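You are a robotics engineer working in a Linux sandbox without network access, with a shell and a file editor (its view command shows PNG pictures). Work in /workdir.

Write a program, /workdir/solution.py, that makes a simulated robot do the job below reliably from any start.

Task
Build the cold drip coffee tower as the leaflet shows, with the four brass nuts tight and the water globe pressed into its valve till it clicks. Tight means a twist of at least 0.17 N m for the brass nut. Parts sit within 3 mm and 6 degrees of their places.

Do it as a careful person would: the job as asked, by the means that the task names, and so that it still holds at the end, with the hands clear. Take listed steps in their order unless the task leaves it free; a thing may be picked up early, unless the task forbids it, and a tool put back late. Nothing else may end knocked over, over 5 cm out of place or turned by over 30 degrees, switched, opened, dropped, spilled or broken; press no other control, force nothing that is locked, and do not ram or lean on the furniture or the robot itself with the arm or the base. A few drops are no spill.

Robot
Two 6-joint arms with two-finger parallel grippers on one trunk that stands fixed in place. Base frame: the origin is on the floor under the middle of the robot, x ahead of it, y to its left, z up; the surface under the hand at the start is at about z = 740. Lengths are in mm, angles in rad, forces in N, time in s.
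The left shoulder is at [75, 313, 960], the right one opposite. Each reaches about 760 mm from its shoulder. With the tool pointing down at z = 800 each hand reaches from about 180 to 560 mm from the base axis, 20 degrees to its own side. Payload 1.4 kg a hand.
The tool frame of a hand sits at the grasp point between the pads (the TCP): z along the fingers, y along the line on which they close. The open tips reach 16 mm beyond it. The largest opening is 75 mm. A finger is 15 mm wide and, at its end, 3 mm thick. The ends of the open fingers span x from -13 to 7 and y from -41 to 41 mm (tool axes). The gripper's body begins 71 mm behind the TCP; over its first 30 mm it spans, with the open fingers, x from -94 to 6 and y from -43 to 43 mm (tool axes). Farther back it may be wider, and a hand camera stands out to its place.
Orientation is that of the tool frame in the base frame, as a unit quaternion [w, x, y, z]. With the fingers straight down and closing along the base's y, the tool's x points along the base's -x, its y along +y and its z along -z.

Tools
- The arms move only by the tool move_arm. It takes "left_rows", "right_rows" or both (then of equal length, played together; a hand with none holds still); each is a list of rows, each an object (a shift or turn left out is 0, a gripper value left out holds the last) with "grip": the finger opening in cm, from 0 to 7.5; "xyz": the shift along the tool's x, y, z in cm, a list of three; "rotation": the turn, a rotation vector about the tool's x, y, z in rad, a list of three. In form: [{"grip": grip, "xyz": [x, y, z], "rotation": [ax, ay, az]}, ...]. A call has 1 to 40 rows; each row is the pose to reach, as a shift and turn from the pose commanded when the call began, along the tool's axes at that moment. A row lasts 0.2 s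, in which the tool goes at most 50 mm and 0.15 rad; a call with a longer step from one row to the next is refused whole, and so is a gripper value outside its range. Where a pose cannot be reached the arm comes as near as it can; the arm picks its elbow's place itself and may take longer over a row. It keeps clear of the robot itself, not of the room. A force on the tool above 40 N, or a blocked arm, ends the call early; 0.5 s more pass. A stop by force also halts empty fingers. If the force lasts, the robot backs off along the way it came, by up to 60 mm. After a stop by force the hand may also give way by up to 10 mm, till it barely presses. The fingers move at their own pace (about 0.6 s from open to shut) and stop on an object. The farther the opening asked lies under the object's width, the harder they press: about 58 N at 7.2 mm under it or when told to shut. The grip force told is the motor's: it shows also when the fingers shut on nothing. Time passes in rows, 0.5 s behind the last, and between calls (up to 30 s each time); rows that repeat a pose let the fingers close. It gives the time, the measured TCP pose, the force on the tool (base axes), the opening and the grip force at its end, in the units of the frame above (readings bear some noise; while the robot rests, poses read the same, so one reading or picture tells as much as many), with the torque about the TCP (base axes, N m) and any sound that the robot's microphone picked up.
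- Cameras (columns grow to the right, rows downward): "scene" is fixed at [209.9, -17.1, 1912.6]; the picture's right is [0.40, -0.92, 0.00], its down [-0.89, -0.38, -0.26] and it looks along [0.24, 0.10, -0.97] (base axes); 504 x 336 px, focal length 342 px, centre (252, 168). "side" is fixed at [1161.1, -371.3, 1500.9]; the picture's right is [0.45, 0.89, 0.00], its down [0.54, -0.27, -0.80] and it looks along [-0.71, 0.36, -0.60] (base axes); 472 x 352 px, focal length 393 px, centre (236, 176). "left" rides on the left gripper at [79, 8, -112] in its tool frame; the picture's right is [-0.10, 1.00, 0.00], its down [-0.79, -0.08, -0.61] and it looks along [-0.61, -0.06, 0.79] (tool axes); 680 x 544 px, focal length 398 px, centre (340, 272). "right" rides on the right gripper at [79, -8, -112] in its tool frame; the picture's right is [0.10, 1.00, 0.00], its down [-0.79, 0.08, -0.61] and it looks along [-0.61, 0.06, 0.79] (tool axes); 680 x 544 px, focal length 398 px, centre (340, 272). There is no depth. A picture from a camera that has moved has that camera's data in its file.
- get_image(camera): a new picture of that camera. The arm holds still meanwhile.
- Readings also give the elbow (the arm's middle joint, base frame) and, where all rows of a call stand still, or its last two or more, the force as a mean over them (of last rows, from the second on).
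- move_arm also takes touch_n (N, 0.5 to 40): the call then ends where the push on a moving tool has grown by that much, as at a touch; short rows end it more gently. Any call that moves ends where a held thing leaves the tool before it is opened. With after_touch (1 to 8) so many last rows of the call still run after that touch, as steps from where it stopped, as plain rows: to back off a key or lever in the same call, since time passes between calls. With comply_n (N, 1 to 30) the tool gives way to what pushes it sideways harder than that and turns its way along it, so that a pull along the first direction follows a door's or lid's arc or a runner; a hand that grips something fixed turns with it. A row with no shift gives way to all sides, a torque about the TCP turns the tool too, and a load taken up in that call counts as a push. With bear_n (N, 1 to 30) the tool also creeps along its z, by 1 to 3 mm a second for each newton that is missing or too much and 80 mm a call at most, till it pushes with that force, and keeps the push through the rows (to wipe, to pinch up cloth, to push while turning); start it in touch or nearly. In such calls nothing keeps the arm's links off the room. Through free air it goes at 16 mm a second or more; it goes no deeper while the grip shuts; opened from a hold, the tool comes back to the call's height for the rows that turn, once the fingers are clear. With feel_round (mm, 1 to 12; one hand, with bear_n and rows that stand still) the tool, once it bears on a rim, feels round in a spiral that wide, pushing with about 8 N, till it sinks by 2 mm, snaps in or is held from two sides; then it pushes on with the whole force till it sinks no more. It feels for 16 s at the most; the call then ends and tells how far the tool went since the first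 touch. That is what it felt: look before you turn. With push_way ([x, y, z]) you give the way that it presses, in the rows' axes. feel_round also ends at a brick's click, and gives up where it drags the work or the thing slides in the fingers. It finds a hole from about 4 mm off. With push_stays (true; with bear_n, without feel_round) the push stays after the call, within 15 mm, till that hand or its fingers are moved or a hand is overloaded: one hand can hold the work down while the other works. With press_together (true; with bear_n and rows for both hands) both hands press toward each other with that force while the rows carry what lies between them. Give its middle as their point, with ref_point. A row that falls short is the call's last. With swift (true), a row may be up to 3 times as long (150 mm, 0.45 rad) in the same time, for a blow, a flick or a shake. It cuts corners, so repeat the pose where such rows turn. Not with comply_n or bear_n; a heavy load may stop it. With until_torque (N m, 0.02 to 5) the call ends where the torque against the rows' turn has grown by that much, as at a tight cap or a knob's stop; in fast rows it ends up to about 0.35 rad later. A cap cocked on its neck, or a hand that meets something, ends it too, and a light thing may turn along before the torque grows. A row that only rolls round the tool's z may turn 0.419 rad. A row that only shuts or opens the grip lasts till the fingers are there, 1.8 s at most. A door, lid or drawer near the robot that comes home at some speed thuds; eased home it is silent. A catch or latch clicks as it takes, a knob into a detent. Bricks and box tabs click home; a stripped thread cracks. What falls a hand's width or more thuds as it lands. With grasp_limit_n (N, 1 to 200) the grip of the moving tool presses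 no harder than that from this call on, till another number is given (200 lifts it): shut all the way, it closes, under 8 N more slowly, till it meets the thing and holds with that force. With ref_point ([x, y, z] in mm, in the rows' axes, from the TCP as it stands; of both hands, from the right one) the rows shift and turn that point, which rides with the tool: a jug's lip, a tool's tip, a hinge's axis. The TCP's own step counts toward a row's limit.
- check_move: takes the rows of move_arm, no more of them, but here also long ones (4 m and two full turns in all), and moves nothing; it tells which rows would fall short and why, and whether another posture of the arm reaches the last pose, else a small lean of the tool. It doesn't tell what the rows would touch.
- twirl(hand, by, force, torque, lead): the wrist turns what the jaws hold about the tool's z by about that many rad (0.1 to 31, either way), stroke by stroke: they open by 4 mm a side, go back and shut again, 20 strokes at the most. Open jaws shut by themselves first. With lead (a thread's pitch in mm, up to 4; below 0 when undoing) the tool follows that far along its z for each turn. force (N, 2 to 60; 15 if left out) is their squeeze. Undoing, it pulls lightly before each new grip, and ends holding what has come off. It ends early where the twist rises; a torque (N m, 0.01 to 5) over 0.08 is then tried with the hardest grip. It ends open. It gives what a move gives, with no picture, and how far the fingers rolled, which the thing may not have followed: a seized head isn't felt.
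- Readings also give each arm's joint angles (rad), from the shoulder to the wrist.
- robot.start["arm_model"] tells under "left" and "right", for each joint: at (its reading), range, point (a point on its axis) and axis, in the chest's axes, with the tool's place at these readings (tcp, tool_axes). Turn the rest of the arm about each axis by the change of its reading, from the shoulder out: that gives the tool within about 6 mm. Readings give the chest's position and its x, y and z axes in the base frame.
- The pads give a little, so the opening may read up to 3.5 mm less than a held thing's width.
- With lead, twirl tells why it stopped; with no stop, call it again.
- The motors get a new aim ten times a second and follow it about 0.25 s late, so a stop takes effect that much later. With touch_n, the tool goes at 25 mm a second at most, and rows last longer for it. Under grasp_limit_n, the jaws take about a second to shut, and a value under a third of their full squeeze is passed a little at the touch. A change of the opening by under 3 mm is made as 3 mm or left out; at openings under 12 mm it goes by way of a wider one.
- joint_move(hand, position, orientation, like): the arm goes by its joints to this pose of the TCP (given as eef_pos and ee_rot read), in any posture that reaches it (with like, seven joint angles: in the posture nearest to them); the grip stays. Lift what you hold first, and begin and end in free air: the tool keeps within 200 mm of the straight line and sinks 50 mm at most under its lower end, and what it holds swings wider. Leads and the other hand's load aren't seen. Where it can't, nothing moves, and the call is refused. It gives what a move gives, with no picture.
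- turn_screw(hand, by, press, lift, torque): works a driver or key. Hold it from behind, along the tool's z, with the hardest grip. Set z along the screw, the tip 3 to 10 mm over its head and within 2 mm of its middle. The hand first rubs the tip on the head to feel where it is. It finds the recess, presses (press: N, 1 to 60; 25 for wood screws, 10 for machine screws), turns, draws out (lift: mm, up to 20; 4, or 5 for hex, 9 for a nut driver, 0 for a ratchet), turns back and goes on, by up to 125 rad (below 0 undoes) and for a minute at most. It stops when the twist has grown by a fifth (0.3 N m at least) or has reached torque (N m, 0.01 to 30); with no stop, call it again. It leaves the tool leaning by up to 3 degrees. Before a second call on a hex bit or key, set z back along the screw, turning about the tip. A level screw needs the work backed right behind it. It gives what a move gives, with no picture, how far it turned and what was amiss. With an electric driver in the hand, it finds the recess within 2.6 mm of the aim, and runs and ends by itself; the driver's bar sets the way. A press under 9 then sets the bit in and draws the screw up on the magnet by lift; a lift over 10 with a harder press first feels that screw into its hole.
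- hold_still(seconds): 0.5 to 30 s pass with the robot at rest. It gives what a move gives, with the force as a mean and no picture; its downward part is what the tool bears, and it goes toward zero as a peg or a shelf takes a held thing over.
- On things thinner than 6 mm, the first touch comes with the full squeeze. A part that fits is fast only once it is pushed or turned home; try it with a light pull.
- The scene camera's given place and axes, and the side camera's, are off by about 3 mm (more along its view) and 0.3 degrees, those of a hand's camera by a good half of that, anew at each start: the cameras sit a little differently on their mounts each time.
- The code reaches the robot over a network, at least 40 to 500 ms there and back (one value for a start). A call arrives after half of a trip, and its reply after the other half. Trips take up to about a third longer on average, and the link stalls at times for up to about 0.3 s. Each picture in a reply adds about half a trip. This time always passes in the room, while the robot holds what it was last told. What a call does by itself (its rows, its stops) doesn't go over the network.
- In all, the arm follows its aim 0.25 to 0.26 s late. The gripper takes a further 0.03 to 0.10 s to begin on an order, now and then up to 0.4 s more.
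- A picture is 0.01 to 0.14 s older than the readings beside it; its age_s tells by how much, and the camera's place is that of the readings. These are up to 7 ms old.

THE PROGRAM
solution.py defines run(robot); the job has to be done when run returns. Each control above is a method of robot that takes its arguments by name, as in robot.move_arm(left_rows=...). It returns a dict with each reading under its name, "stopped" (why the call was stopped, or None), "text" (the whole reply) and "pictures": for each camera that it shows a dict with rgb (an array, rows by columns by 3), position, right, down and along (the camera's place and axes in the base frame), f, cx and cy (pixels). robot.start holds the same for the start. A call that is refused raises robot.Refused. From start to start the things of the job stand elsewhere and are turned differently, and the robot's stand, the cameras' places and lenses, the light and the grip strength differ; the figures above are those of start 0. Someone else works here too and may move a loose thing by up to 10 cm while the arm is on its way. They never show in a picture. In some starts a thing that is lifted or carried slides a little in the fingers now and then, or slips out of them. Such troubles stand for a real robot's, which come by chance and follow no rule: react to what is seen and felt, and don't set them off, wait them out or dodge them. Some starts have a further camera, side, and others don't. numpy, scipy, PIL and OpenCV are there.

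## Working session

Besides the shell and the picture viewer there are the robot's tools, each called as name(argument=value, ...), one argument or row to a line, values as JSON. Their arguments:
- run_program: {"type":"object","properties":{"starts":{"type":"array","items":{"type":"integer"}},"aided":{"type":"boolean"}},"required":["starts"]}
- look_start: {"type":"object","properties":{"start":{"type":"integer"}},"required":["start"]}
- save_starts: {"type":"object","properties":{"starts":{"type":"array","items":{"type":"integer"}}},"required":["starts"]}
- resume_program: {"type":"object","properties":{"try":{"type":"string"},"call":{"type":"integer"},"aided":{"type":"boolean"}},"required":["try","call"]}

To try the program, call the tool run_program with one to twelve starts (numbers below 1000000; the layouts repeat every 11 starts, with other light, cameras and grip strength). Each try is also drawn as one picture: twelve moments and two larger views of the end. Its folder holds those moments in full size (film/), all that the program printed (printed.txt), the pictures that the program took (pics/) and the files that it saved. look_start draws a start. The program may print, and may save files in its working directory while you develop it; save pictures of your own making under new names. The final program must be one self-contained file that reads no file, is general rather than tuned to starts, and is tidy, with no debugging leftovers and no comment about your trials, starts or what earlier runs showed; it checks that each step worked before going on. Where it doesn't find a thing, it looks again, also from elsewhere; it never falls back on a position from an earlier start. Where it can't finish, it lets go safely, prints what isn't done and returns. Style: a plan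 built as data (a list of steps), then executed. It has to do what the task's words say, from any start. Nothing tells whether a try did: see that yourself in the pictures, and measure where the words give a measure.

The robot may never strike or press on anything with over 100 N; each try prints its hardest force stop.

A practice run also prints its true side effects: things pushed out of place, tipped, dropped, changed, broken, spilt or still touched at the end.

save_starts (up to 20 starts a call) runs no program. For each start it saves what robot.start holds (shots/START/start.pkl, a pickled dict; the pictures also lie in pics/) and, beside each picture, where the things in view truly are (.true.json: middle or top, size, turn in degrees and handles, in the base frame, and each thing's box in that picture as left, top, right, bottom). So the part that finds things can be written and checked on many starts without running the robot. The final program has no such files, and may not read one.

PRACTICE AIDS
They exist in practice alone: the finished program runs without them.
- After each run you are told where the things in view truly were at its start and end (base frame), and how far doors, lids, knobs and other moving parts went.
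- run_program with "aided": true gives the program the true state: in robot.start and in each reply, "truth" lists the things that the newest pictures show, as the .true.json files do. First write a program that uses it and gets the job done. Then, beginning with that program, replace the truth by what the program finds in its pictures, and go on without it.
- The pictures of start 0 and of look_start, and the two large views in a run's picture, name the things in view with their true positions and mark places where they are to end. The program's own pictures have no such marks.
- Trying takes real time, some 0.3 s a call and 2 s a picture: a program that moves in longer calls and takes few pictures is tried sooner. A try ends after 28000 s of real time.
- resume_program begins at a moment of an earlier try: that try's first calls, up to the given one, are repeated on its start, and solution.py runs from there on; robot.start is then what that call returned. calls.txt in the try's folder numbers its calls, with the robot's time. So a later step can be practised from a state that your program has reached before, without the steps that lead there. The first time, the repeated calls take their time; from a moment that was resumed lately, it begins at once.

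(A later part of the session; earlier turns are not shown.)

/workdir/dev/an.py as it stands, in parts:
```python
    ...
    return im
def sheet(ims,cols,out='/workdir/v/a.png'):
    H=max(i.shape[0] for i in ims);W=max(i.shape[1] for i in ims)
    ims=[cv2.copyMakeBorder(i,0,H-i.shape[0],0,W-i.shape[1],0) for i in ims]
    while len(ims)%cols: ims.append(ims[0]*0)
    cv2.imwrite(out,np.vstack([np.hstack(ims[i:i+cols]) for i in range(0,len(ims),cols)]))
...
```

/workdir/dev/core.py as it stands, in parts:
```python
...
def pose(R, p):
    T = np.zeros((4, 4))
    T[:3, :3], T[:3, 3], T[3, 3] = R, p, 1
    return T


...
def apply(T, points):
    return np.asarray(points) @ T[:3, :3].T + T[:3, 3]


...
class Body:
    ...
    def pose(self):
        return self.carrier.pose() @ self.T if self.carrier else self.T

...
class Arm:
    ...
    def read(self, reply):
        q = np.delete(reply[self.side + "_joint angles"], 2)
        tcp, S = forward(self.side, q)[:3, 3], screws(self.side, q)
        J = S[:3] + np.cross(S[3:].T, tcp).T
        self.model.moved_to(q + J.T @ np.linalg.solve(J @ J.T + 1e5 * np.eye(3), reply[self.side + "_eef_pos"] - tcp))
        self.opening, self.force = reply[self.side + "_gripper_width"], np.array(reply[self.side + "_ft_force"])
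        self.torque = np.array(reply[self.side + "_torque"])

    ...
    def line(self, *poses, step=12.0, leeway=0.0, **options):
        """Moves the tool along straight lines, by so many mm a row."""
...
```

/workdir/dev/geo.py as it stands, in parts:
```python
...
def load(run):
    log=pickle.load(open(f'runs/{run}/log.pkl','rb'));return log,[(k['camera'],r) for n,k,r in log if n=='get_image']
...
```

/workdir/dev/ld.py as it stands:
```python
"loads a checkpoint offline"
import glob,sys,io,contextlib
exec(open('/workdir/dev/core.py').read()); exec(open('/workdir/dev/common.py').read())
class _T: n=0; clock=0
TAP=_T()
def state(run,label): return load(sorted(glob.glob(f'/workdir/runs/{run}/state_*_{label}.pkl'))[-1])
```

```bash
cd /workdir; cat src/c_parts.py; sed -n '/^class Body/,/^class ArmModel/p' src/e_world.py; grep -v "^      " runs/035_start68/out.txt | cut -c1-180 | sed -n 30,40p
```

```text
# ------------------------------------------------------------------------------------- parts
# A part's origin is the middle of the face on which it rests.

CORNERS = [np.array([x, y, 0.0]) for x in (70, -70) for y in (45, -45)]
SLOTS = (75, 25, -25, -75)
WOODEN, BRAZEN = 0.17, 0.45

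# Mean and spread of the logarithms of brightness, red over green and blue over green, against the table's.
COLOURS = {"table": ((-0.08, 0.0, 0.0), (0.22, 0.04, 0.04)), "stone": ((-0.4, 0.08, 0.18), (0.25, 0.05, 0.05)),
           "brown": ((-0.5, 0.39, -0.1), (0.35, 0.06, 0.07)), "wood": ((-0.05, 0.25, -0.17), (0.22, 0.05, 0.08)),
           "brass": ((-0.3, 0.33, -0.8), (0.5, 0.13, 0.27)), "amber": ((-0.45, 0.22, -0.27), (0.22, 0.07, 0.13)),
           "white": ((0.45, 0.11, 0.11), (0.15, 0.05, 0.05)), "glass": ((0.07, 0.02, 0.11), (0.15, 0.04, 0.035)),
           "black": ((-1.2, 0.15, 0.1), (0.3, 0.09, 0.1))}


def base_shape():
    shape = Shape().solid(rectangle(174, 124, 0, 5.75), rectangle(174, 124, 24, 5.75))
    shape.outline(lathe(45.15, 24, 45.15, 30.25)).rim(circle(40.05, 24))
    for corner in CORNERS:
        shape.rim(square(11.1, 23.5) + corner)
    return shape.paint("stone", fence(160, 110, 24), circle(25, 24, 6)).paint("table", fence(200, 150)).repeats(np.pi)


def shelf_shape():
    shape = Shape().solid(rectangle(170, 120, 0, 6), rectangle(170, 120, 12, 6)).rim(circle(22.1, 12))
    for corner in CORNERS:
        shape.rim(square(14.75, 12) + corner)
    shape.paint("brown", fence(160, 110, 12), circle(32, 12, 8)).paint("table", circle(10, 0, 6))
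    return shape.paint("table", fence(186, 136)).repeats(np.pi)


def dark_pillar_shape():
    shape = Shape(WOODEN).solid(square(20, 0), square(20, 120))
    shape.solid(square(11, 120), square(11, 143), square(6.5, 146))
    shape.solid(square(11, 0), square(11, -11), square(6.5, -14))
    return shape.paint("brown", fence(96, 8, 18)).paint("table", fence(184, 46, 4)).repeats(np.pi / 2)


def pale_pillar_shape():
    shape = Shape(WOODEN).solid(square(20, 0), square(20, 110))
    shape.solid(square(11, 110), square(11, 118)).solid(lathe(3, 118, 3, 132, n=12))
    return shape.paint("wood", fence(84, 8, 18)).paint("table", fence(156, 46, 4)).repeats(np.pi / 2)


def pillar_rack_shape():
    shape = Shape(WOODEN).solid(rectangle(190, 90, 0, 6), rectangle(190, 90, 19, 6))
    shape.paint("wood", fence(180, 80, 19)).paint("table", fence(224, 124)).paint("wood", box(SLOTS, (25,), (115,)))
    return shape.paint("brown", box(SLOTS, (-25,), (100,))).paint("brown", box(SLOTS, (-25,), (140,))).repeats(2 * np.pi)


def glass_rack_shape():
    shape = Shape(WOODEN).solid(rectangle(244, 72, 0, 6), rectangle(244, 72, 40, 6))
    shape.paint("wood", box((-114, -45, -25, 25), (-29, 29), (40,))).paint("brass", circle(19, 46, 8))
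    return shape.paint("glass", circle(35, 78, 12) + (82, 0, 0)).paint("table", fence(280, 110)).repeats(2 * np.pi)


def vessel(body, neck, top, creases, opaque):
    """A turned glass body with a straight neck of that radius up to its top."""
    shape = Shape().solid(lathe(*body), creases=creases, opaque=opaque)
    return shape.solid(lathe(neck, body[-1], neck, top), creases=False, opaque=False, where=upright_edges).rim(circle(neck, top), 0 * UP)


def carafe_shape():
    shape = vessel((37.8, 0, 39, 1.2, 39, 44.2, 23, 67), 23, 90.3, creases=False, opaque=True)
    return shape.paint("amber", circle(31, 40, 12), circle(12, 40, 4)).paint("table", circle(54, 35, 12))


def globe_shape():
    shape = vessel((13.2, 0, 39, 19.5, 39, 51, 26, 68.5), 26, 84.5, creases=True, opaque=False)
    return shape.lump(lathe(12, 0, 12, -22), opaque=False)


def cup_shape():
    shape = Shape().solid(lathe(27.25, 0, 27.25, 62.3), creases=False, opaque=False, where=upright_edges)
    shape.rim(circle(27.25, 62.3), 0 * UP).solid(lathe(27.5, 44.3, 27.5, 56.3))
    return shape.lump(lathe(19, 0, 19, -10, 4, -30), opaque=False)


def filter_shape():
    shape = Shape().solid(lathe(24, 0, 24, 4)).solid(lathe(2.5, 4, 2.5, 62, n=12)).solid(lathe(7.1, 62, 7.1, 74, 5.1, 76, n=16))
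    return shape.paint("white", circle(16, 4, 12)).paint("table", circle(32, 0, 12))


def valve_shape():
    shape = Shape().solid(lathe(25, 0, 25, 4)).solid(lathe(17, 4, 17, 22))
    shape.solid(lathe(19.5, 0, 19.5, -9.5, 2.75, -28), creases=False, where=upright_edges)
    return shape.solid(apply(pose(rx(np.pi / 2), (0, 0, 13.7)), lathe(4.7, 24.3, 4.7, 29.2, n=16))).repeats(2 * np.pi)


def lid_shape():
    shape = Shape().solid(lathe(28.2, 8, 28.2, 12.5)).solid(lathe(8, 12.5, 8, 30.2, 6, 32.2, n=20)).solid(lathe(20.5, 0, 20.5, 8))
    return shape.paint("brown", circle(21, 12, 12)).paint("brass", circle(3, 26, 4)).paint("table", circle(38, 6, 12))


def nut_shape():
    shape = Shape(BRAZEN, step=2.0).solid(lathe(11.9, 0, 11.9, 10.4)).lump(lathe(9.2, 10.4, 7.3, 14, 3, 16.5))
    shape.rim(circle(9.5, 10.4, 24)).rim(circle(3.7, 0, 20), -UP)
    return shape.paint("brass", circle(7, 9, 8)).paint("table", circle(22, 4, 12))


TIPS, PADS = np.array([2.0, 0, 12]), np.array([-2.0, 0, 3])
BETWEEN, KNOB = (TIPS + PADS) / 2, box((-2, 2), (-25.5, -28), (12, 15.5))
# Tilts of the hand against a part's axis, in degrees; the last two sets are for parts that have fallen over.
LOW, STEEP = (16, 23, 30, 37, 44, 51), (23, 30, 37, 44, 51, 58, 65, 72, 80, 88)
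ACROSS, OVER = (100, 125, -55, -80), (147, -133)
SIDEWAYS = np.pi / 2


@dataclass
class Hold:
    """A way to hold a part."""
    point: tuple
    tip: np.ndarray                 # the tool's point that goes to the part's
    width: float                    # between the fingers
    tilts: tuple
    heading: float = 0.0
    play: float = 9.0               # beside each open finger
    cost: float = 0.0               # what speaks against it
    slack: float = 5.0              # how much less than the width the opening may read

    @property
    def opening(self):
        return self.width + 2 * self.play


@dataclass
class Kind:
    """What is known of a kind of part."""
    shape: Shape
    weight: float = 0.0
    holds: tuple = ()
    entry: float = 0.0              # the height over its seat at which the part meets what takes it
    push: float = 2.0               # the force that seats it
    lead: float = 0.0               # how far to aim short, since a soft arm creeps outward at a touch
    rests: tuple = (0,)             # the leans in which it can lie on the table
    lays: tuple = (0, 0.17)         # the leans at which it may be let go there, the best first
    least: float = 0.45             # the share of its edges that a picture must show
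    landmark: bool = False
    snaps: bool = False


def pillar_kind(shape, weight, z, lead):
    holds = [Hold((0, 0, z + up), tip, 20, STEEP + ACROSS, play=6.5, cost=cost)
             for up, tip, cost in ((0, PADS, 0), (12, PADS, 0.4), (0, TIPS, 1))]
    return Kind(shape, weight, holds, 14, 4, lead, (SIDEWAYS,), (SIDEWAYS, 1.74), landmark=True)


KINDS = {
    "base": Kind(base_shape(), landmark=True),
    "pillar rack": Kind(pillar_rack_shape(), landmark=True),
    "glass rack": Kind(glass_rack_shape(), least=0.4, landmark=True),
    "carafe": Kind(carafe_shape(), 1.2,
                   (Hold((0, 0, 74), TIPS, 46, LOW), Hold((0, 0, 79), BETWEEN, 46, (58, 65, 72, 100, 118, -62, -80), cost=1.5)),
                   entry=6.3, rests=(0, SIDEWAYS), lays=(0, 0.3, SIDEWAYS), least=0.4),
    "dark pillar": pillar_kind(dark_pillar_shape(), 0.35, 91, 1.3),
    "pale pillar": pillar_kind(pale_pillar_shape(), 0.3, 80, 0.6),
    "shelf": Kind(shelf_shape(), 1.6, [Hold((0, y, 7), TIPS, 40, LOW) for y in (40, -40)], 26, 3, least=0.5, landmark=True),
    "cup": Kind(cup_shape(), 0.7,
                (Hold((0, 0, 32), PADS, 55, STEEP + ACROSS + OVER), Hold((0, 0, 50), PADS, 55, STEEP, cost=0.5)),
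                entry=30, rests=(0, SIDEWAYS, np.pi), lays=(SIDEWAYS, 1.9)),
    "filter": Kind(filter_shape(), 0.3,
                   (Hold((0, 0, 68), BETWEEN, 14, LOW), Hold((0, 0, 68), TIPS, 14, LOW, cost=0.4),
                    Hold((0, 0, 68), TIPS, 14, STEEP[5:] + ACROSS, cost=1.5)),
                   entry=58, push=1, rests=(0, 1.81), lays=(0, 0.4, 1.81)),
    "nut": Kind(nut_shape(), 0.4, (Hold((0, 0, 7.7), TIPS, 24, (*LOW, 58, -43, 100, -80, *OVER), play=7),),
                entry=3.4, rests=(0, SIDEWAYS, 2.67, np.pi), lays=(0, 0.17, SIDEWAYS, 1.74)),
    "valve": Kind(valve_shape(), 1.5,
                  [Hold((0, -6, 13), TIPS, 46, (*STEEP, -10, -30, 100, -55), heading, 4.5) for heading in (0, np.pi)] +
                  [Hold((0, 0, 14), TIPS, 34, (*STEEP, -10, -30, 100), s * a, cost=2) for s in (1, -1) for a in (1, SIDEWAYS, 2.15)],
                  entry=28, rests=(0, 0.83, 1.99), lays=(0.83, 1.2)),
    "globe": Kind(globe_shape(), 1.5,
                  (Hold((0, 0, 77), PADS, 52, (*STEEP[3:], 100, -80)), Hold((0, 0, -14), BETWEEN, 24, (135, 147, 165, -133), cost=2)),
                  entry=18, rests=(0, SIDEWAYS, 1.94, np.pi), lays=(SIDEWAYS, 1.94), least=0.38, snaps=True),
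    "lid": Kind(lid_shape(), 0.4,
                (Hold((0, 0, 22), TIPS, 16, (40, 44, 48, 52, 56)),
                 Hold((0, 0, 10.2), BETWEEN, 56, (100, 110, 147, 170, -100, -110, -133), cost=3)),
                entry=8, rests=(0, 2.43), lays=(0, 1.0, 1.2, 2.43), least=0.4),
}


def finger_shape(s):
    """A finger of the shut hand in the tool frame; s is the sign of its side."""
    def cut(z, back, thick):
        return box((back, 4), (0, s * thick), (z,))
    shape = Shape().lump(cut(16.5, -4, 2.5), cut(-8, -19, 9))
    return shape.lump(cut(-8, -19, 9), cut(-44, -51, 23), cut(-58, -68, 27)).lump(cut(-56, -72, 27), cut(-68, -92, 27))


def palm_shape(side):
    shape = Shape(spacing=14.0).lump(box((-94, 6), (-43, 43), (-62, -84))).lump(box((-92, -70), (-15, 15), (-84, -112)))
    shape.lump(apply(mount(side), box((-13, 13), (-13, 13), (-25, -1))), opaque=False)
    return shape.lump(lathe(29, -84, 29, -190, n=12) + (-44, 0, 0)).lump(box((70, -20), (-10, 10), (-116, -126)), opaque=False)


def wrist_shape():
    return Shape(spacing=24.0).lump(box((-105, 35), (-36, 36), (40, 106))).lump(box((-36, 36), (-45, 45), (-36, 40)))


def link_shape(start, end):
    return Shape(spacing=30.0).lump(box((-38, 38), (-42, 42), (-36, 36)) + start, box((-34, 34), (-40, 40), (0,)) + end)


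def mount(side):
    """Where a hand's camera sits in the tool frame."""
    s = SIDE[side]
    R = np.array([[0.098 * s, 0.995, 0], [-0.787, 0.077 * s, -0.612], [-0.609, 0.06 * s, 0.791]]).T
    return pose(Rotation.from_matrix(R).as_matrix(), (79, -7.6 * s, -112))


class Body:
    """A rigid thing, posed in the frame of what carries it (None: the room)."""

    def __init__(self, belief, name, shape, carrier, T, sigma):
        self.belief, self.name, self.shape, self.carrier, self.T = belief, name, shape, carrier, T
        self.span = belief.enrol(self, sigma)

    def pose(self):
        return self.carrier.pose() @ self.T if self.carrier else self.T

    def jacobian(self):
        H = self.carrier.jacobian() if self.carrier else np.zeros((6, len(self.belief.P)))
        H[:, self.span] += adjoint(self.pose())
        return H

    def correct(self, change):
        self.T = self.T @ exp(change)

    def put(self, carrier, T, sigma, frame=None):
        """Hands the body to a carrier, with a fresh spread."""
        self.carrier, self.T = carrier, T
        self.belief.forget(self.span)
        self.loosen(sigma, frame)

    def loosen(self, sigma, frame=None):
        """Adds doubt along the room's axes, or along those of a frame that is given in the body's own."""
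        frame = pose(self.pose()[:3, :3].T, 0) if frame is None else frame
        self.belief.loosen(self.span, adjoint(frame) * sigma)

    def turn_about(self, W):
        """Takes another pose in the room that looks the same."""
        change, P = inv(self.pose()) @ W, self.belief.P
        self.T, A = self.T @ change, adjoint(inv(change))
        P[self.span, :] = A @ P[self.span, :]
        P[:, self.span] = P[:, self.span] @ A.T


class Part(Body):
    """A thing on the table. It keeps the grips that were tried on it, where it was taken from and where it is bound."""

    def __init__(self, belief, name, carrier, T, sigma):
        super().__init__(belief, name, KINDS[name].shape, carrier, T, sigma)
        self.kind, self.fitted, self.doubted, self.tried = KINDS[name], False, False, []
        self.home = self.bound = carrier, T

    def points(self):
        return apply(self.pose(), self.shape.skin())

    def middle(self):
        points = self.points()
        return (points.min(0) + points.max(0)) / 2

    def root(self):
        """The lowest part of the stack that this one is in."""
        return self.carrier.root() if isinstance(self.carrier, Part) else self

    def missed(self):
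        """Puts the part's place in doubt, and returns the trouble to raise."""
        self.doubted = self.root().doubted = True
        return Trouble(f"the {self.name} is not where it should be")


class ArmModel:
[75 t194] confirm nut [ 337.27 -112.32  748.28] 0.0 [1.43, 0.93, 0.37, 0.36]
[76 t194] drag right 0.48 44.0 [-81.3  -51.27  33.48] [515.25  26.53] -50.79
[88 t227] pinch 10.8 [-0.44 -0.11  0.31]
[90 t229] slip 5.14 10.8 [-1.38 -0.54  0.23] [558.01  25.26] -65.79
[92 t231] slip 5.65 10.8 [-1.13 -0.45  0.37] [547.22  23.69] -59.5
[94 t233] slip 6.31 10.8 [-0.83 -0.21  0.27] [537.71  23.05] -54.96
[96 t235] slip 7.12 10.8 [-0.87 -0.21  0.34] [529.17  22.88] -51.66
[98 t236] slip 8.12 10.8 [0.02 0.73 0.32] [520.59  23.27] -50.42
[101 t240] base at [524.22  20.67 739.95] -51.02
[102 t240] fit carafe left 0.36 37.0 [-3.98  3.98 84.79] 46 0.02
[108 t260] pick miss [-1.07  0.   -1.35] [ 0.07 -0.08  0.18]
```

```bash
cd /workdir/dev; cat > top.py <<'E'
"top.py file[:name] ...: top-down plans of checkpoints -> /workdir/v/a.png"
exec(open('ld.py').read())
ims=[]
for a in sys.argv[1:]:
    f,_,name=a.partition(':')
    run,n=f.split('/')
    w,_=load(glob.glob(f'/workdir/runs/{run}/state_{n}_*.pkl')[0])
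    im=np.full((520,900,3),255,np.uint8)
    U=lambda P:np.c_[450-P[:,1],780-P[:,0]].astype(np.int32)
    cv2.line(im,(0,int(780-w.edge)),(900,int(780-w.edge)),(200,100,0))
    for p in w.parts:
        for s in p.shape.solids:
            cv2.polylines(im,[cv2.convexHull(U(apply(p.pose(),s.hull.points)))],True,(0,0,255) if p.name==name else (0,0,0))
    cv2.putText(im,a,(5,20),0,.6,(0,0,0))
    ims.append(im)
if len(ims)%2 and len(ims)>1: ims.append(ims[0]*0+255)
cv2.imwrite('/workdir/v/a.png',np.vstack([np.hstack(ims[k:k+2]) for k in range(0,len(ims),2)]))
E
export OMP_NUM_THREADS=1; python3 top.py 035_start68/34:nut 035_start68/101:nut
```

```text
(no output)
```

View /workdir/v/a.png

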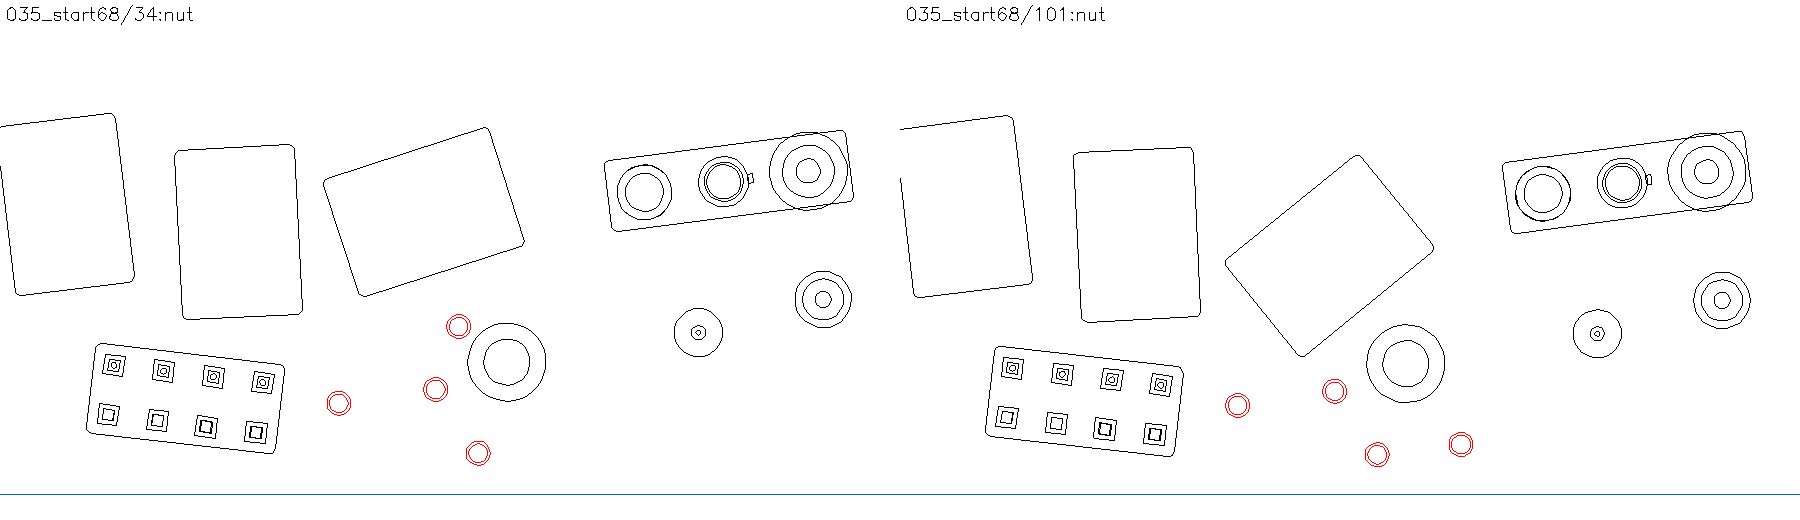

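```bash
cd /workdir/runs; for d in 025_* 026_* 027_* 028_* 029_* 035_*; do [ -f $d/out.txt ] && grep -v "^      " $d/out.txt | awk -v d=$d '/not where it should be/ && !/Trouble/ {print d, $0}' | head -2; done | cut -c1-100 | awk '{$1=$1};1' | tr '\n' ';' | cut -c1-4500
```

```text
025_start13 base: the base is not where it should be;025_start13 nut 2: the nut is not where it should be;025_start14 nut 1: the base is not where it should be;025_start14 nut 1: the base is not where it should be;025_start16 base: the base is not where it should be;025_start16 nut 1: the nut is not where it should be;025_start17 carafe: the carafe is not where it should be;025_start19 base: the nut is not where it should be;025_start19 base: the base is not where it should be;025_start20 carafe: the carafe is not where it should be;025_start20 nut 1: the nut is not where it should be;026_start34 nut 4: the nut is not where it should be;026_start35 carafe: the base is not where it should be;027_start5 carafe drop failed the carafe is not where it should be;028_start37 carafe: the carafe is not where it should be;028_start37 globe: the globe is not where it should be;028_start38 upper shelf: the shelf is not where it should be;028_start38 valve: the valve is not where it should be;028_start39 carafe: the carafe is not where it should be;028_start40 pale pillar 1: the base is not where it should be;028_start40 pale pillar 1: the base is not where it should be;028_start42 base: the filter is not where it should be;028_start43 base: the nut is not where it should be;028_start44 pale pillar 4: the pale pillar is not where it should be;028_start45 pale pillar 1: the pale pillar is not where it should be;029_start50 carafe: the carafe is not where it should be;029_start51 carafe: the carafe is not where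 it should be;029_start52 base: the nut is not where it should be;029_start54 base: the base is not where it should be;029_start55 dark pillar 1: the base is not where it should be;029_start56 calibration: the shelf is not where it should be;029_start57 base: the base is not where it should be;029_start57 nut 1: the nut is not where it should be;029_start58 nut 1: the nut is not where it should be;029_start59 carafe: the carafe is not where it should be;035_start1008 base: the nut is not where it should be;035_start1008 carafe: the base is not where it should be;035_start62 valve: the valve is not where it should be;035_start62 lid: the lid is not where it should be;035_start63 base: the carafe is not where it should be;035_start63 carafe: the carafe is not where it should be;035_start67 base: the base is not where it should be;035_start68 base: the nut is not where it should be;035_start69 carafe: the carafe is not where it should be;035_start69 carafe: the carafe is not where it should be;035_start70 valve: the valve is not where it should be;035_start70 valve: the valve is not where it should be;
```

```bash
cd /workdir/runs; for s in 70 63 64; do echo == $s; grep -v "^      \|^  File\|^    \|Traceback\|Trouble" 035_start$s/out.txt | grep -A14 "DROP \(cup\|valve\)" | cut -c1-140 | head -42; done
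```

```text
== 70
[339 t732] DROP cup [ 537.76 -118.09  927.97]
cup: the cup slipped from the fingers
[344 t734] MISHAP
[351 t750] confirm cup [ 535.5 -238.1  768.5] 89.16 [0.87, 0.32, -0.0, -0.12]
[354 t756] confirm cup [ 524.48 -145.67  786.14] 180.0 [0.76, 0.4, 0.36, 0.0]
cup: the cup is out of reach
[360 t762] MISHAP
cup: the cup is out of reach
[366 t762] MISHAP
cup: the cup is out of reach
[372 t762] MISHAP
cup: the cup is out of reach
[378 t762] MISHAP
[378 t762] FAILED cup
[379 t762] fit pale pillar left 0.62 51.0 [-0.   -3.59 80.33] 20 0.06
== 63
[410 t869] DROP cup [ 725.12 -136.73  896.9 ]
cup: the cup slipped from the fingers
[415 t871] MISHAP
[421 t889] confirm cup [ 726.78 -162.33  797.37] 0.27 [1.58]
[421 t889] fit cup right 0.69 58.0 [-0.93 -3.48 31.89] 55 0.26
[426 t897] pick miss [-3.43  0.45 -0.74] [-0.   -0.56  0.05]
[430 t906] closed 52.6 [ 0.41 -1.48  0.94] [-0.2  -0.13  0.18]
[431 t909] lifted 52.6 [ 0.8  0.1 -3.4]
[441 t931] aligned [-0.54 -0.02  0.4 ]
[442 t934] gap [0.84 0.37 2.18] 24 [-0.8 -0.7  1.7]
[443 t937] gap [1.92 1.34 8.07] 0 [-0.9  0.   1.6]
[444 t940] gap [-2.32 -0.75  1.18] end [ 1.6  0.9 -2. ]
[449 t945] placed cup [-0.01 -0.17 -0.01] [-0.01  0.06 -0.04]
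[450 t945] fit filter right 0.57 51.0 [-5.63 -1.51 72.72] 14 0.02
[455 t955] pick miss [-0.75 -0.69 -0.43] [0.01 0.2  0.14]
--
[818 t1866] DROP valve [ 749.8  -159.18  961.41]
valve: the valve slipped from the fingers
[823 t1868] MISHAP
[830 t1888] confirm valve [ 734.63 -149.1   763.4 ] 114.23 [0.95, 0.94, 0.92, 0.9]
[833 t1906] confirm valve [ 718.8  -144.74  805.14] 0.0 [-0.0, -0.0, -0.0, -0.0]
[843 t1928] confirm valve [676.05 127.95 765.  ] 0.0 [-0.0, -0.12, -0.12, -0.12]
[853 t1957] confirm valve [371.43 302.72 765.  ] 0.0 [-0.0, -0.12, -0.12, -0.12]
[860 t1972] confirm valve [386.19 349.52 765.  ] 0.0 [-0.0, -0.12, -0.12, -0.12]
valve: the valve is nowhere to be seen
[864 t1972] MISHAP
[872 t1993] confirm valve [ 728.46 -162.53  762.57] 114.7 [0.95, 0.87, 0.8, 0.39]
[875 t2006] confirm valve [ 718.75 -144.93  805.15] 0.0 [-0.0, -0.0, -0.0, -0.0]
[886 t2031] confirm valve [ 717.61 -291.74  765.  ] 0.0 [-0.0, -0.12, -0.12, -0.12]
[890 t2044] confirm valve [643.18  49.18 765.  ] 0.0 [-0.0, -0.12, -0.12, -0.12]
[894 t2052] confirm valve [ 547.15 -321.76  765.  ] 0.0 [-0.0, -0.12, -0.12, -0.12]
== 64
[710 t1918] DROP valve [ 636.36 -182.78  976.01]
valve: the valve slipped from the fingers
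[715 t1920] MISHAP
[722 t1945] confirm valve [ 655.   -166.81  763.91] 114.51 [0.96, 0.83, 0.38, 0.33]
[725 t1965] confirm valve [ 629.63 -142.32  805.25] 0.0 [-0.0, -0.0, -0.0, -0.0]
[730 t1979] confirm valve [310.57 -88.37 765.  ] 0.0 [-0.0, -0.12, -0.12, -0.12]
[740 t2012] confirm valve [441.5  222.23 765.  ] 0.0 [-0.0, -0.12, -0.12, -0.12]
valve: the valve is nowhere to be seen
[754 t2043] MISHAP
[762 t2070] confirm valve [ 661.19 -162.82  764.41] 47.74 [1.24, 1.15, 0.94, 0.4]
[766 t2091] confirm valve [ 629.51 -142.22  805.26] 0.0 [-0.0, -0.0, -0.0, -0.0]
[771 t2106] confirm valve [517.36 -91.28 765.  ] 0.0 [-0.0, -0.12, -0.12, -0.12]
[781 t2139] confirm valve [441.48 225.42 765.  ] 0.0 [-0.0, -0.12, -0.12, -0.12]
[784 t2147] confirm valve [386.83 363.87 765.  ] 0.0 [-0.0, -0.12, -0.12, -0.12]
valve: the valve is nowhere to be seen
```

```bash
cd /workdir/dev; export OMP_NUM_THREADS=1; ls ../runs/035_start70 | grep state | sort -t_ -k2 -n | tr '\n' ' '; grep -v "^      \|^  File\|^    \|Traceback\|Trouble" ../runs/035_start70/out.txt | grep -B3 -A8 "fit cup\|valve is not" | cut -c1-140 | head -50; python3 top.py 035_start70/339:cup 035_start70/354:cup 035_start66/$(ls ../runs/035_start66 | grep mishap | sort -t_ -k2 -n | sed -n 3p | cut -d_ -f2):cup 035_start67/$(ls ../runs/035_start67 | grep mishap | sort -t_ -k2 -n | sed -n 4p | cut -d_ -f2):cup
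```

```text
state_5_survey.pkl state_27_calibration.pkl state_144_base.pkl state_179_carafe.pkl state_209_dark_pillar_1.pkl state_239_dark_pillar_3.pkl state_270_dark_pillar_2.pkl state_298_dark_pillar_4.pkl state_328_lower_shelf.pkl state_340_mishap.pkl state_356_mishap.pkl state_362_mishap.pkl state_368_mishap.pkl state_374_mishap.pkl state_408_pale_pillar_1.pkl state_432_pale_pillar_3.pkl state_464_pale_pillar_2.pkl state_488_pale_pillar_4.pkl state_520_upper_shelf.pkl state_608_nut_1.pkl state_620_mishap.pkl state_645_mishap.pkl state_672_mishap.pkl state_699_mishap.pkl state_727_mishap.pkl [322 t697] gap [ 0.05 -0.66  2.4 ] 0 [-0.2  0.4  0. ]
[323 t700] gap [-0.14  0.14  0.33] end [ 1.8 -0.8  0.7]
[328 t704] placed shelf [0.44 0.01 0.54] [-0.06 -0.05 -0.08]
[329 t704] fit cup right 0.36 37.0 [ 0.88 -3.29 33.19] 55 0.05
[335 t722] pick miss [-2.32 -0.71 -1.96] [-0.32 -0.33 -0.07]
[337 t726] closed 52.8 [-0.33 -1.7   0.28] [-0.07  0.1   0.32]
[338 t730] lifted 52.8 [-0.2  0.7 -3.9]
[339 t732] DROP cup [ 537.76 -118.09  927.97]
cup: the cup slipped from the fingers
[344 t734] MISHAP
[351 t750] confirm cup [ 535.5 -238.1  768.5] 89.16 [0.87, 0.32, -0.0, -0.12]
[354 t756] confirm cup [ 524.48 -145.67  786.14] 180.0 [0.76, 0.4, 0.36, 0.0]
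--
[609 t1394] fit valve right 4.39 51.0 [-4.36  6.79 23.11] 34 0.07
[614 t1407] pick miss [-16.85   4.85  -7.72] [-0.68 -1.42  1.76]
[618 t1416] closed 0.0 [-13.77   6.15  -2.55] [-0.78 -1.76  2.48]
valve: the valve is not where it should be
[624 t1419] MISHAP
[631 t1435] confirm glass rack [ 545.6  -242.05  760.03] 0.05 [1.37, 1.12]
[634 t1438] confirm valve [ 545.33 -238.32  778.77] 0.3 [1.65]
[634 t1438] fit valve right 4.64 51.0 [-4.36  6.79 23.11] 34 0.26
[639 t1448] pick miss [-16.26   5.67  -4.31] [-0.72 -2.01  2.54]
[643 t1457] closed 0.0 [-17.05   0.74   2.85] [ 0.6  -3.11  1.13]
valve: the valve is not where it should be
[649 t1460] MISHAP
[658 t1479] confirm glass rack [ 545.04 -238.21  760.05] 0.02 [1.45, 1.19]
[661 t1483] confirm valve [ 546.41 -232.3   777.3 ] 0.28 [1.72]
[661 t1483] fit valve right 5.61 51.0 [-4.36  6.79 23.11] 34 0.25
[666 t1495] pick miss [-7.03 -4.29 -9.11] [ 0.77 -1.53 -1.9 ]
[670 t1504] closed 0.0 [10.23 -1.74 -0.15] [-0.33  1.61 -1.1 ]
valve: the valve is not where it should be
[676 t1507] MISHAP
[685 t1526] confirm glass rack [ 576.49 -237.4   760.  ] 0.04 [1.33, 1.09]
[688 t1530] confirm valve [ 579.33 -231.47  777.71] 0.15 [1.6]
[688 t1530] fit valve right 4.42 58.0 [-4.93  7.67 22.06] 34 0.43
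[693 t1542] pick miss [-30.63   1.93  -4.11] [ 0.42 -4.11  2.75]
[697 t1551] closed 0.0 [-28.05  -1.12   1.59] [ 1.46 -6.31  1.33]
valve: the valve is not where it should be
[703 t1554] MISHAP
[712 t1573] confirm glass rack [ 582.12 -229.38  759.95] 0.05 [1.32, 1.12]
[716 t1579] confirm valve [ 583.24 -225.56  777.77] 0.64 [1.63]
[716 t1579] fit valve right 5.16 58.0 [-4.93  7.67 22.06] 34 0.71
[721 t1590] pick miss [-34.77   1.62  -1.25] [ 0.5  -4.45  3.15]
[725 t1600] closed 0.0 [-20.71 -20.47   1.28] [ 3.49 -6.67 -4.03]
valve: the valve is not where it should be
[731 t1603] MISHAP
[731 t1603] FAILED valve
[732 t1610] END ['cup', 'filter', 'valve', 'globe', 'lid', 'hands clear']Traceback (most recent call last):
  File "/workdir/dev/top.py", line 7, in <module>
    w,_=load(glob.glob(f'/workdir/runs/{run}/state_{n}_*.pkl')[0])
             ~~~~~~~~~~~~~~~~~~~~~~~~~~~~~~~~~~~~~~~~~~~~~~~~~^^^
IndexError: list index out of range
```

```bash
cd /workdir/dev; export OMP_NUM_THREADS=1; for s in 66 67 1008 69; do echo == $s; ls ../runs/035_start$s | grep mishap | sort -t_ -k2 -n | cut -d_ -f2 | tr '\n' ' '; echo; grep -v "^      \|^  File\|^    \|Traceback\|Trouble" ../runs/035_start$s/out.txt | grep -A7 "DROP $([ $s = 69 ] && echo carafe || echo cup)" | cut -c1-120; done
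```

```text
== 66
320 334 340 346 352 622 642 648 654 660 
[319 t665] DROP cup [572.29 -24.13 980.77]
cup: the cup slipped from the fingers
[324 t667] MISHAP
[332 t694] confirm cup [518.79 -89.71 767.34] 89.74 [1.29, 1.27, 0.81, -0.0]
cup: the cup is out of reach
[338 t701] MISHAP
cup: the cup is out of reach
[344 t701] MISHAP
== 67
157 204 414 452 466 472 478 700 
[413 t998] DROP cup [591.03 -27.47 959.79]
cup: the cup slipped from the fingers
[418 t1001] MISHAP
[425 t1024] confirm cup [551.77 -19.71 786.15] 0.0 [-0.0, -0.12, -0.12, -0.12]
[428 t1034] confirm cup [583.44 -17.57 769.19] 88.26 [0.33, 0.0, -0.0, -0.12]
[432 t1044] confirm cup [625.82 -46.03 826.33] 0.0 [-0.0, -0.12, -0.12, -0.12]
[436 t1052] confirm cup [566.8  -31.22 786.15] 0.0 [-0.0, -0.12, -0.12, -0.12]
cup: the cup is nowhere to be seen
== 1008
121 299 578 609 615 621 627 854 935 996 1046 1102 
[577 t1559] DROP cup [572.91 -50.7  981.64]
cup: the cup slipped from the fingers
[582 t1562] MISHAP
[589 t1584] confirm cup [ 565.11 -183.16  766.09] 91.05 [0.26, -0.0, -0.12, -0.12]
[593 t1598] confirm cup [350.78 135.75 786.15] 0.0 [-0.0, -0.12, -0.12, -0.12]
[597 t1610] confirm cup [295.87 281.85 767.65] 89.76 [0.32, -0.0, -0.12, -0.12]
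[601 t1622] confirm cup [571.64 -51.47 756.15] 0.0 [0.0, -0.0, -0.12, -0.12]
[606 t1636] confirm cup [453.76 -18.72 768.39] 89.23 [1.04, -0.0, -0.12, -0.12]
== 69
182 212 229 301 363 721 843 922 
[181 t427] DROP carafe [420.67  -1.88 848.04]
carafe: the carafe slipped from the fingers
[186 t429] MISHAP
[193 t452] confirm carafe [417.04   0.43 808.96] 0.02 [0.0]
[199 t469] confirm carafe [440.   380.   785.15] 0.0 [-0.0, -0.12, -0.12, -0.12]
[203 t483] confirm carafe [421.23  -1.85 785.15] 0.0 [0.0, -0.0, -0.12, -0.12]
[207 t507] confirm carafe [436.16 -61.32 801.27] 92.04 [0.66, 0.28, 0.27, 0.23]
[210 t522] aside right [ 356. -270.  740.] 1.57 1.57 
```

```bash
cd /workdir/dev; export OMP_NUM_THREADS=1; python3 top.py 035_start66/340:cup 035_start67/466:cup 035_start1008/615:cup 035_start69/212:carafe; python3 - <<'E'
import cv2,glob,numpy as np
a=cv2.imread('/workdir/v/a.png'); print(a.shape)
ims=[]
for s in (66,67,1008,69):
    f=sorted(glob.glob(f'/workdir/runs/035_start{s}/pics/*scene*.png'))[-1]; im=cv2.imread(f); h,w=im.shape[:2]
    ims.append(cv2.resize(im[h//2-100:h//2+60,w//2-110:w//2+110],(450,327),interpolation=cv2.INTER_CUBIC))
cv2.imwrite('/workdir/v/a.png',np.vstack([a,np.hstack(ims)]))
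E
```

```text
(1040, 1800, 3)
```

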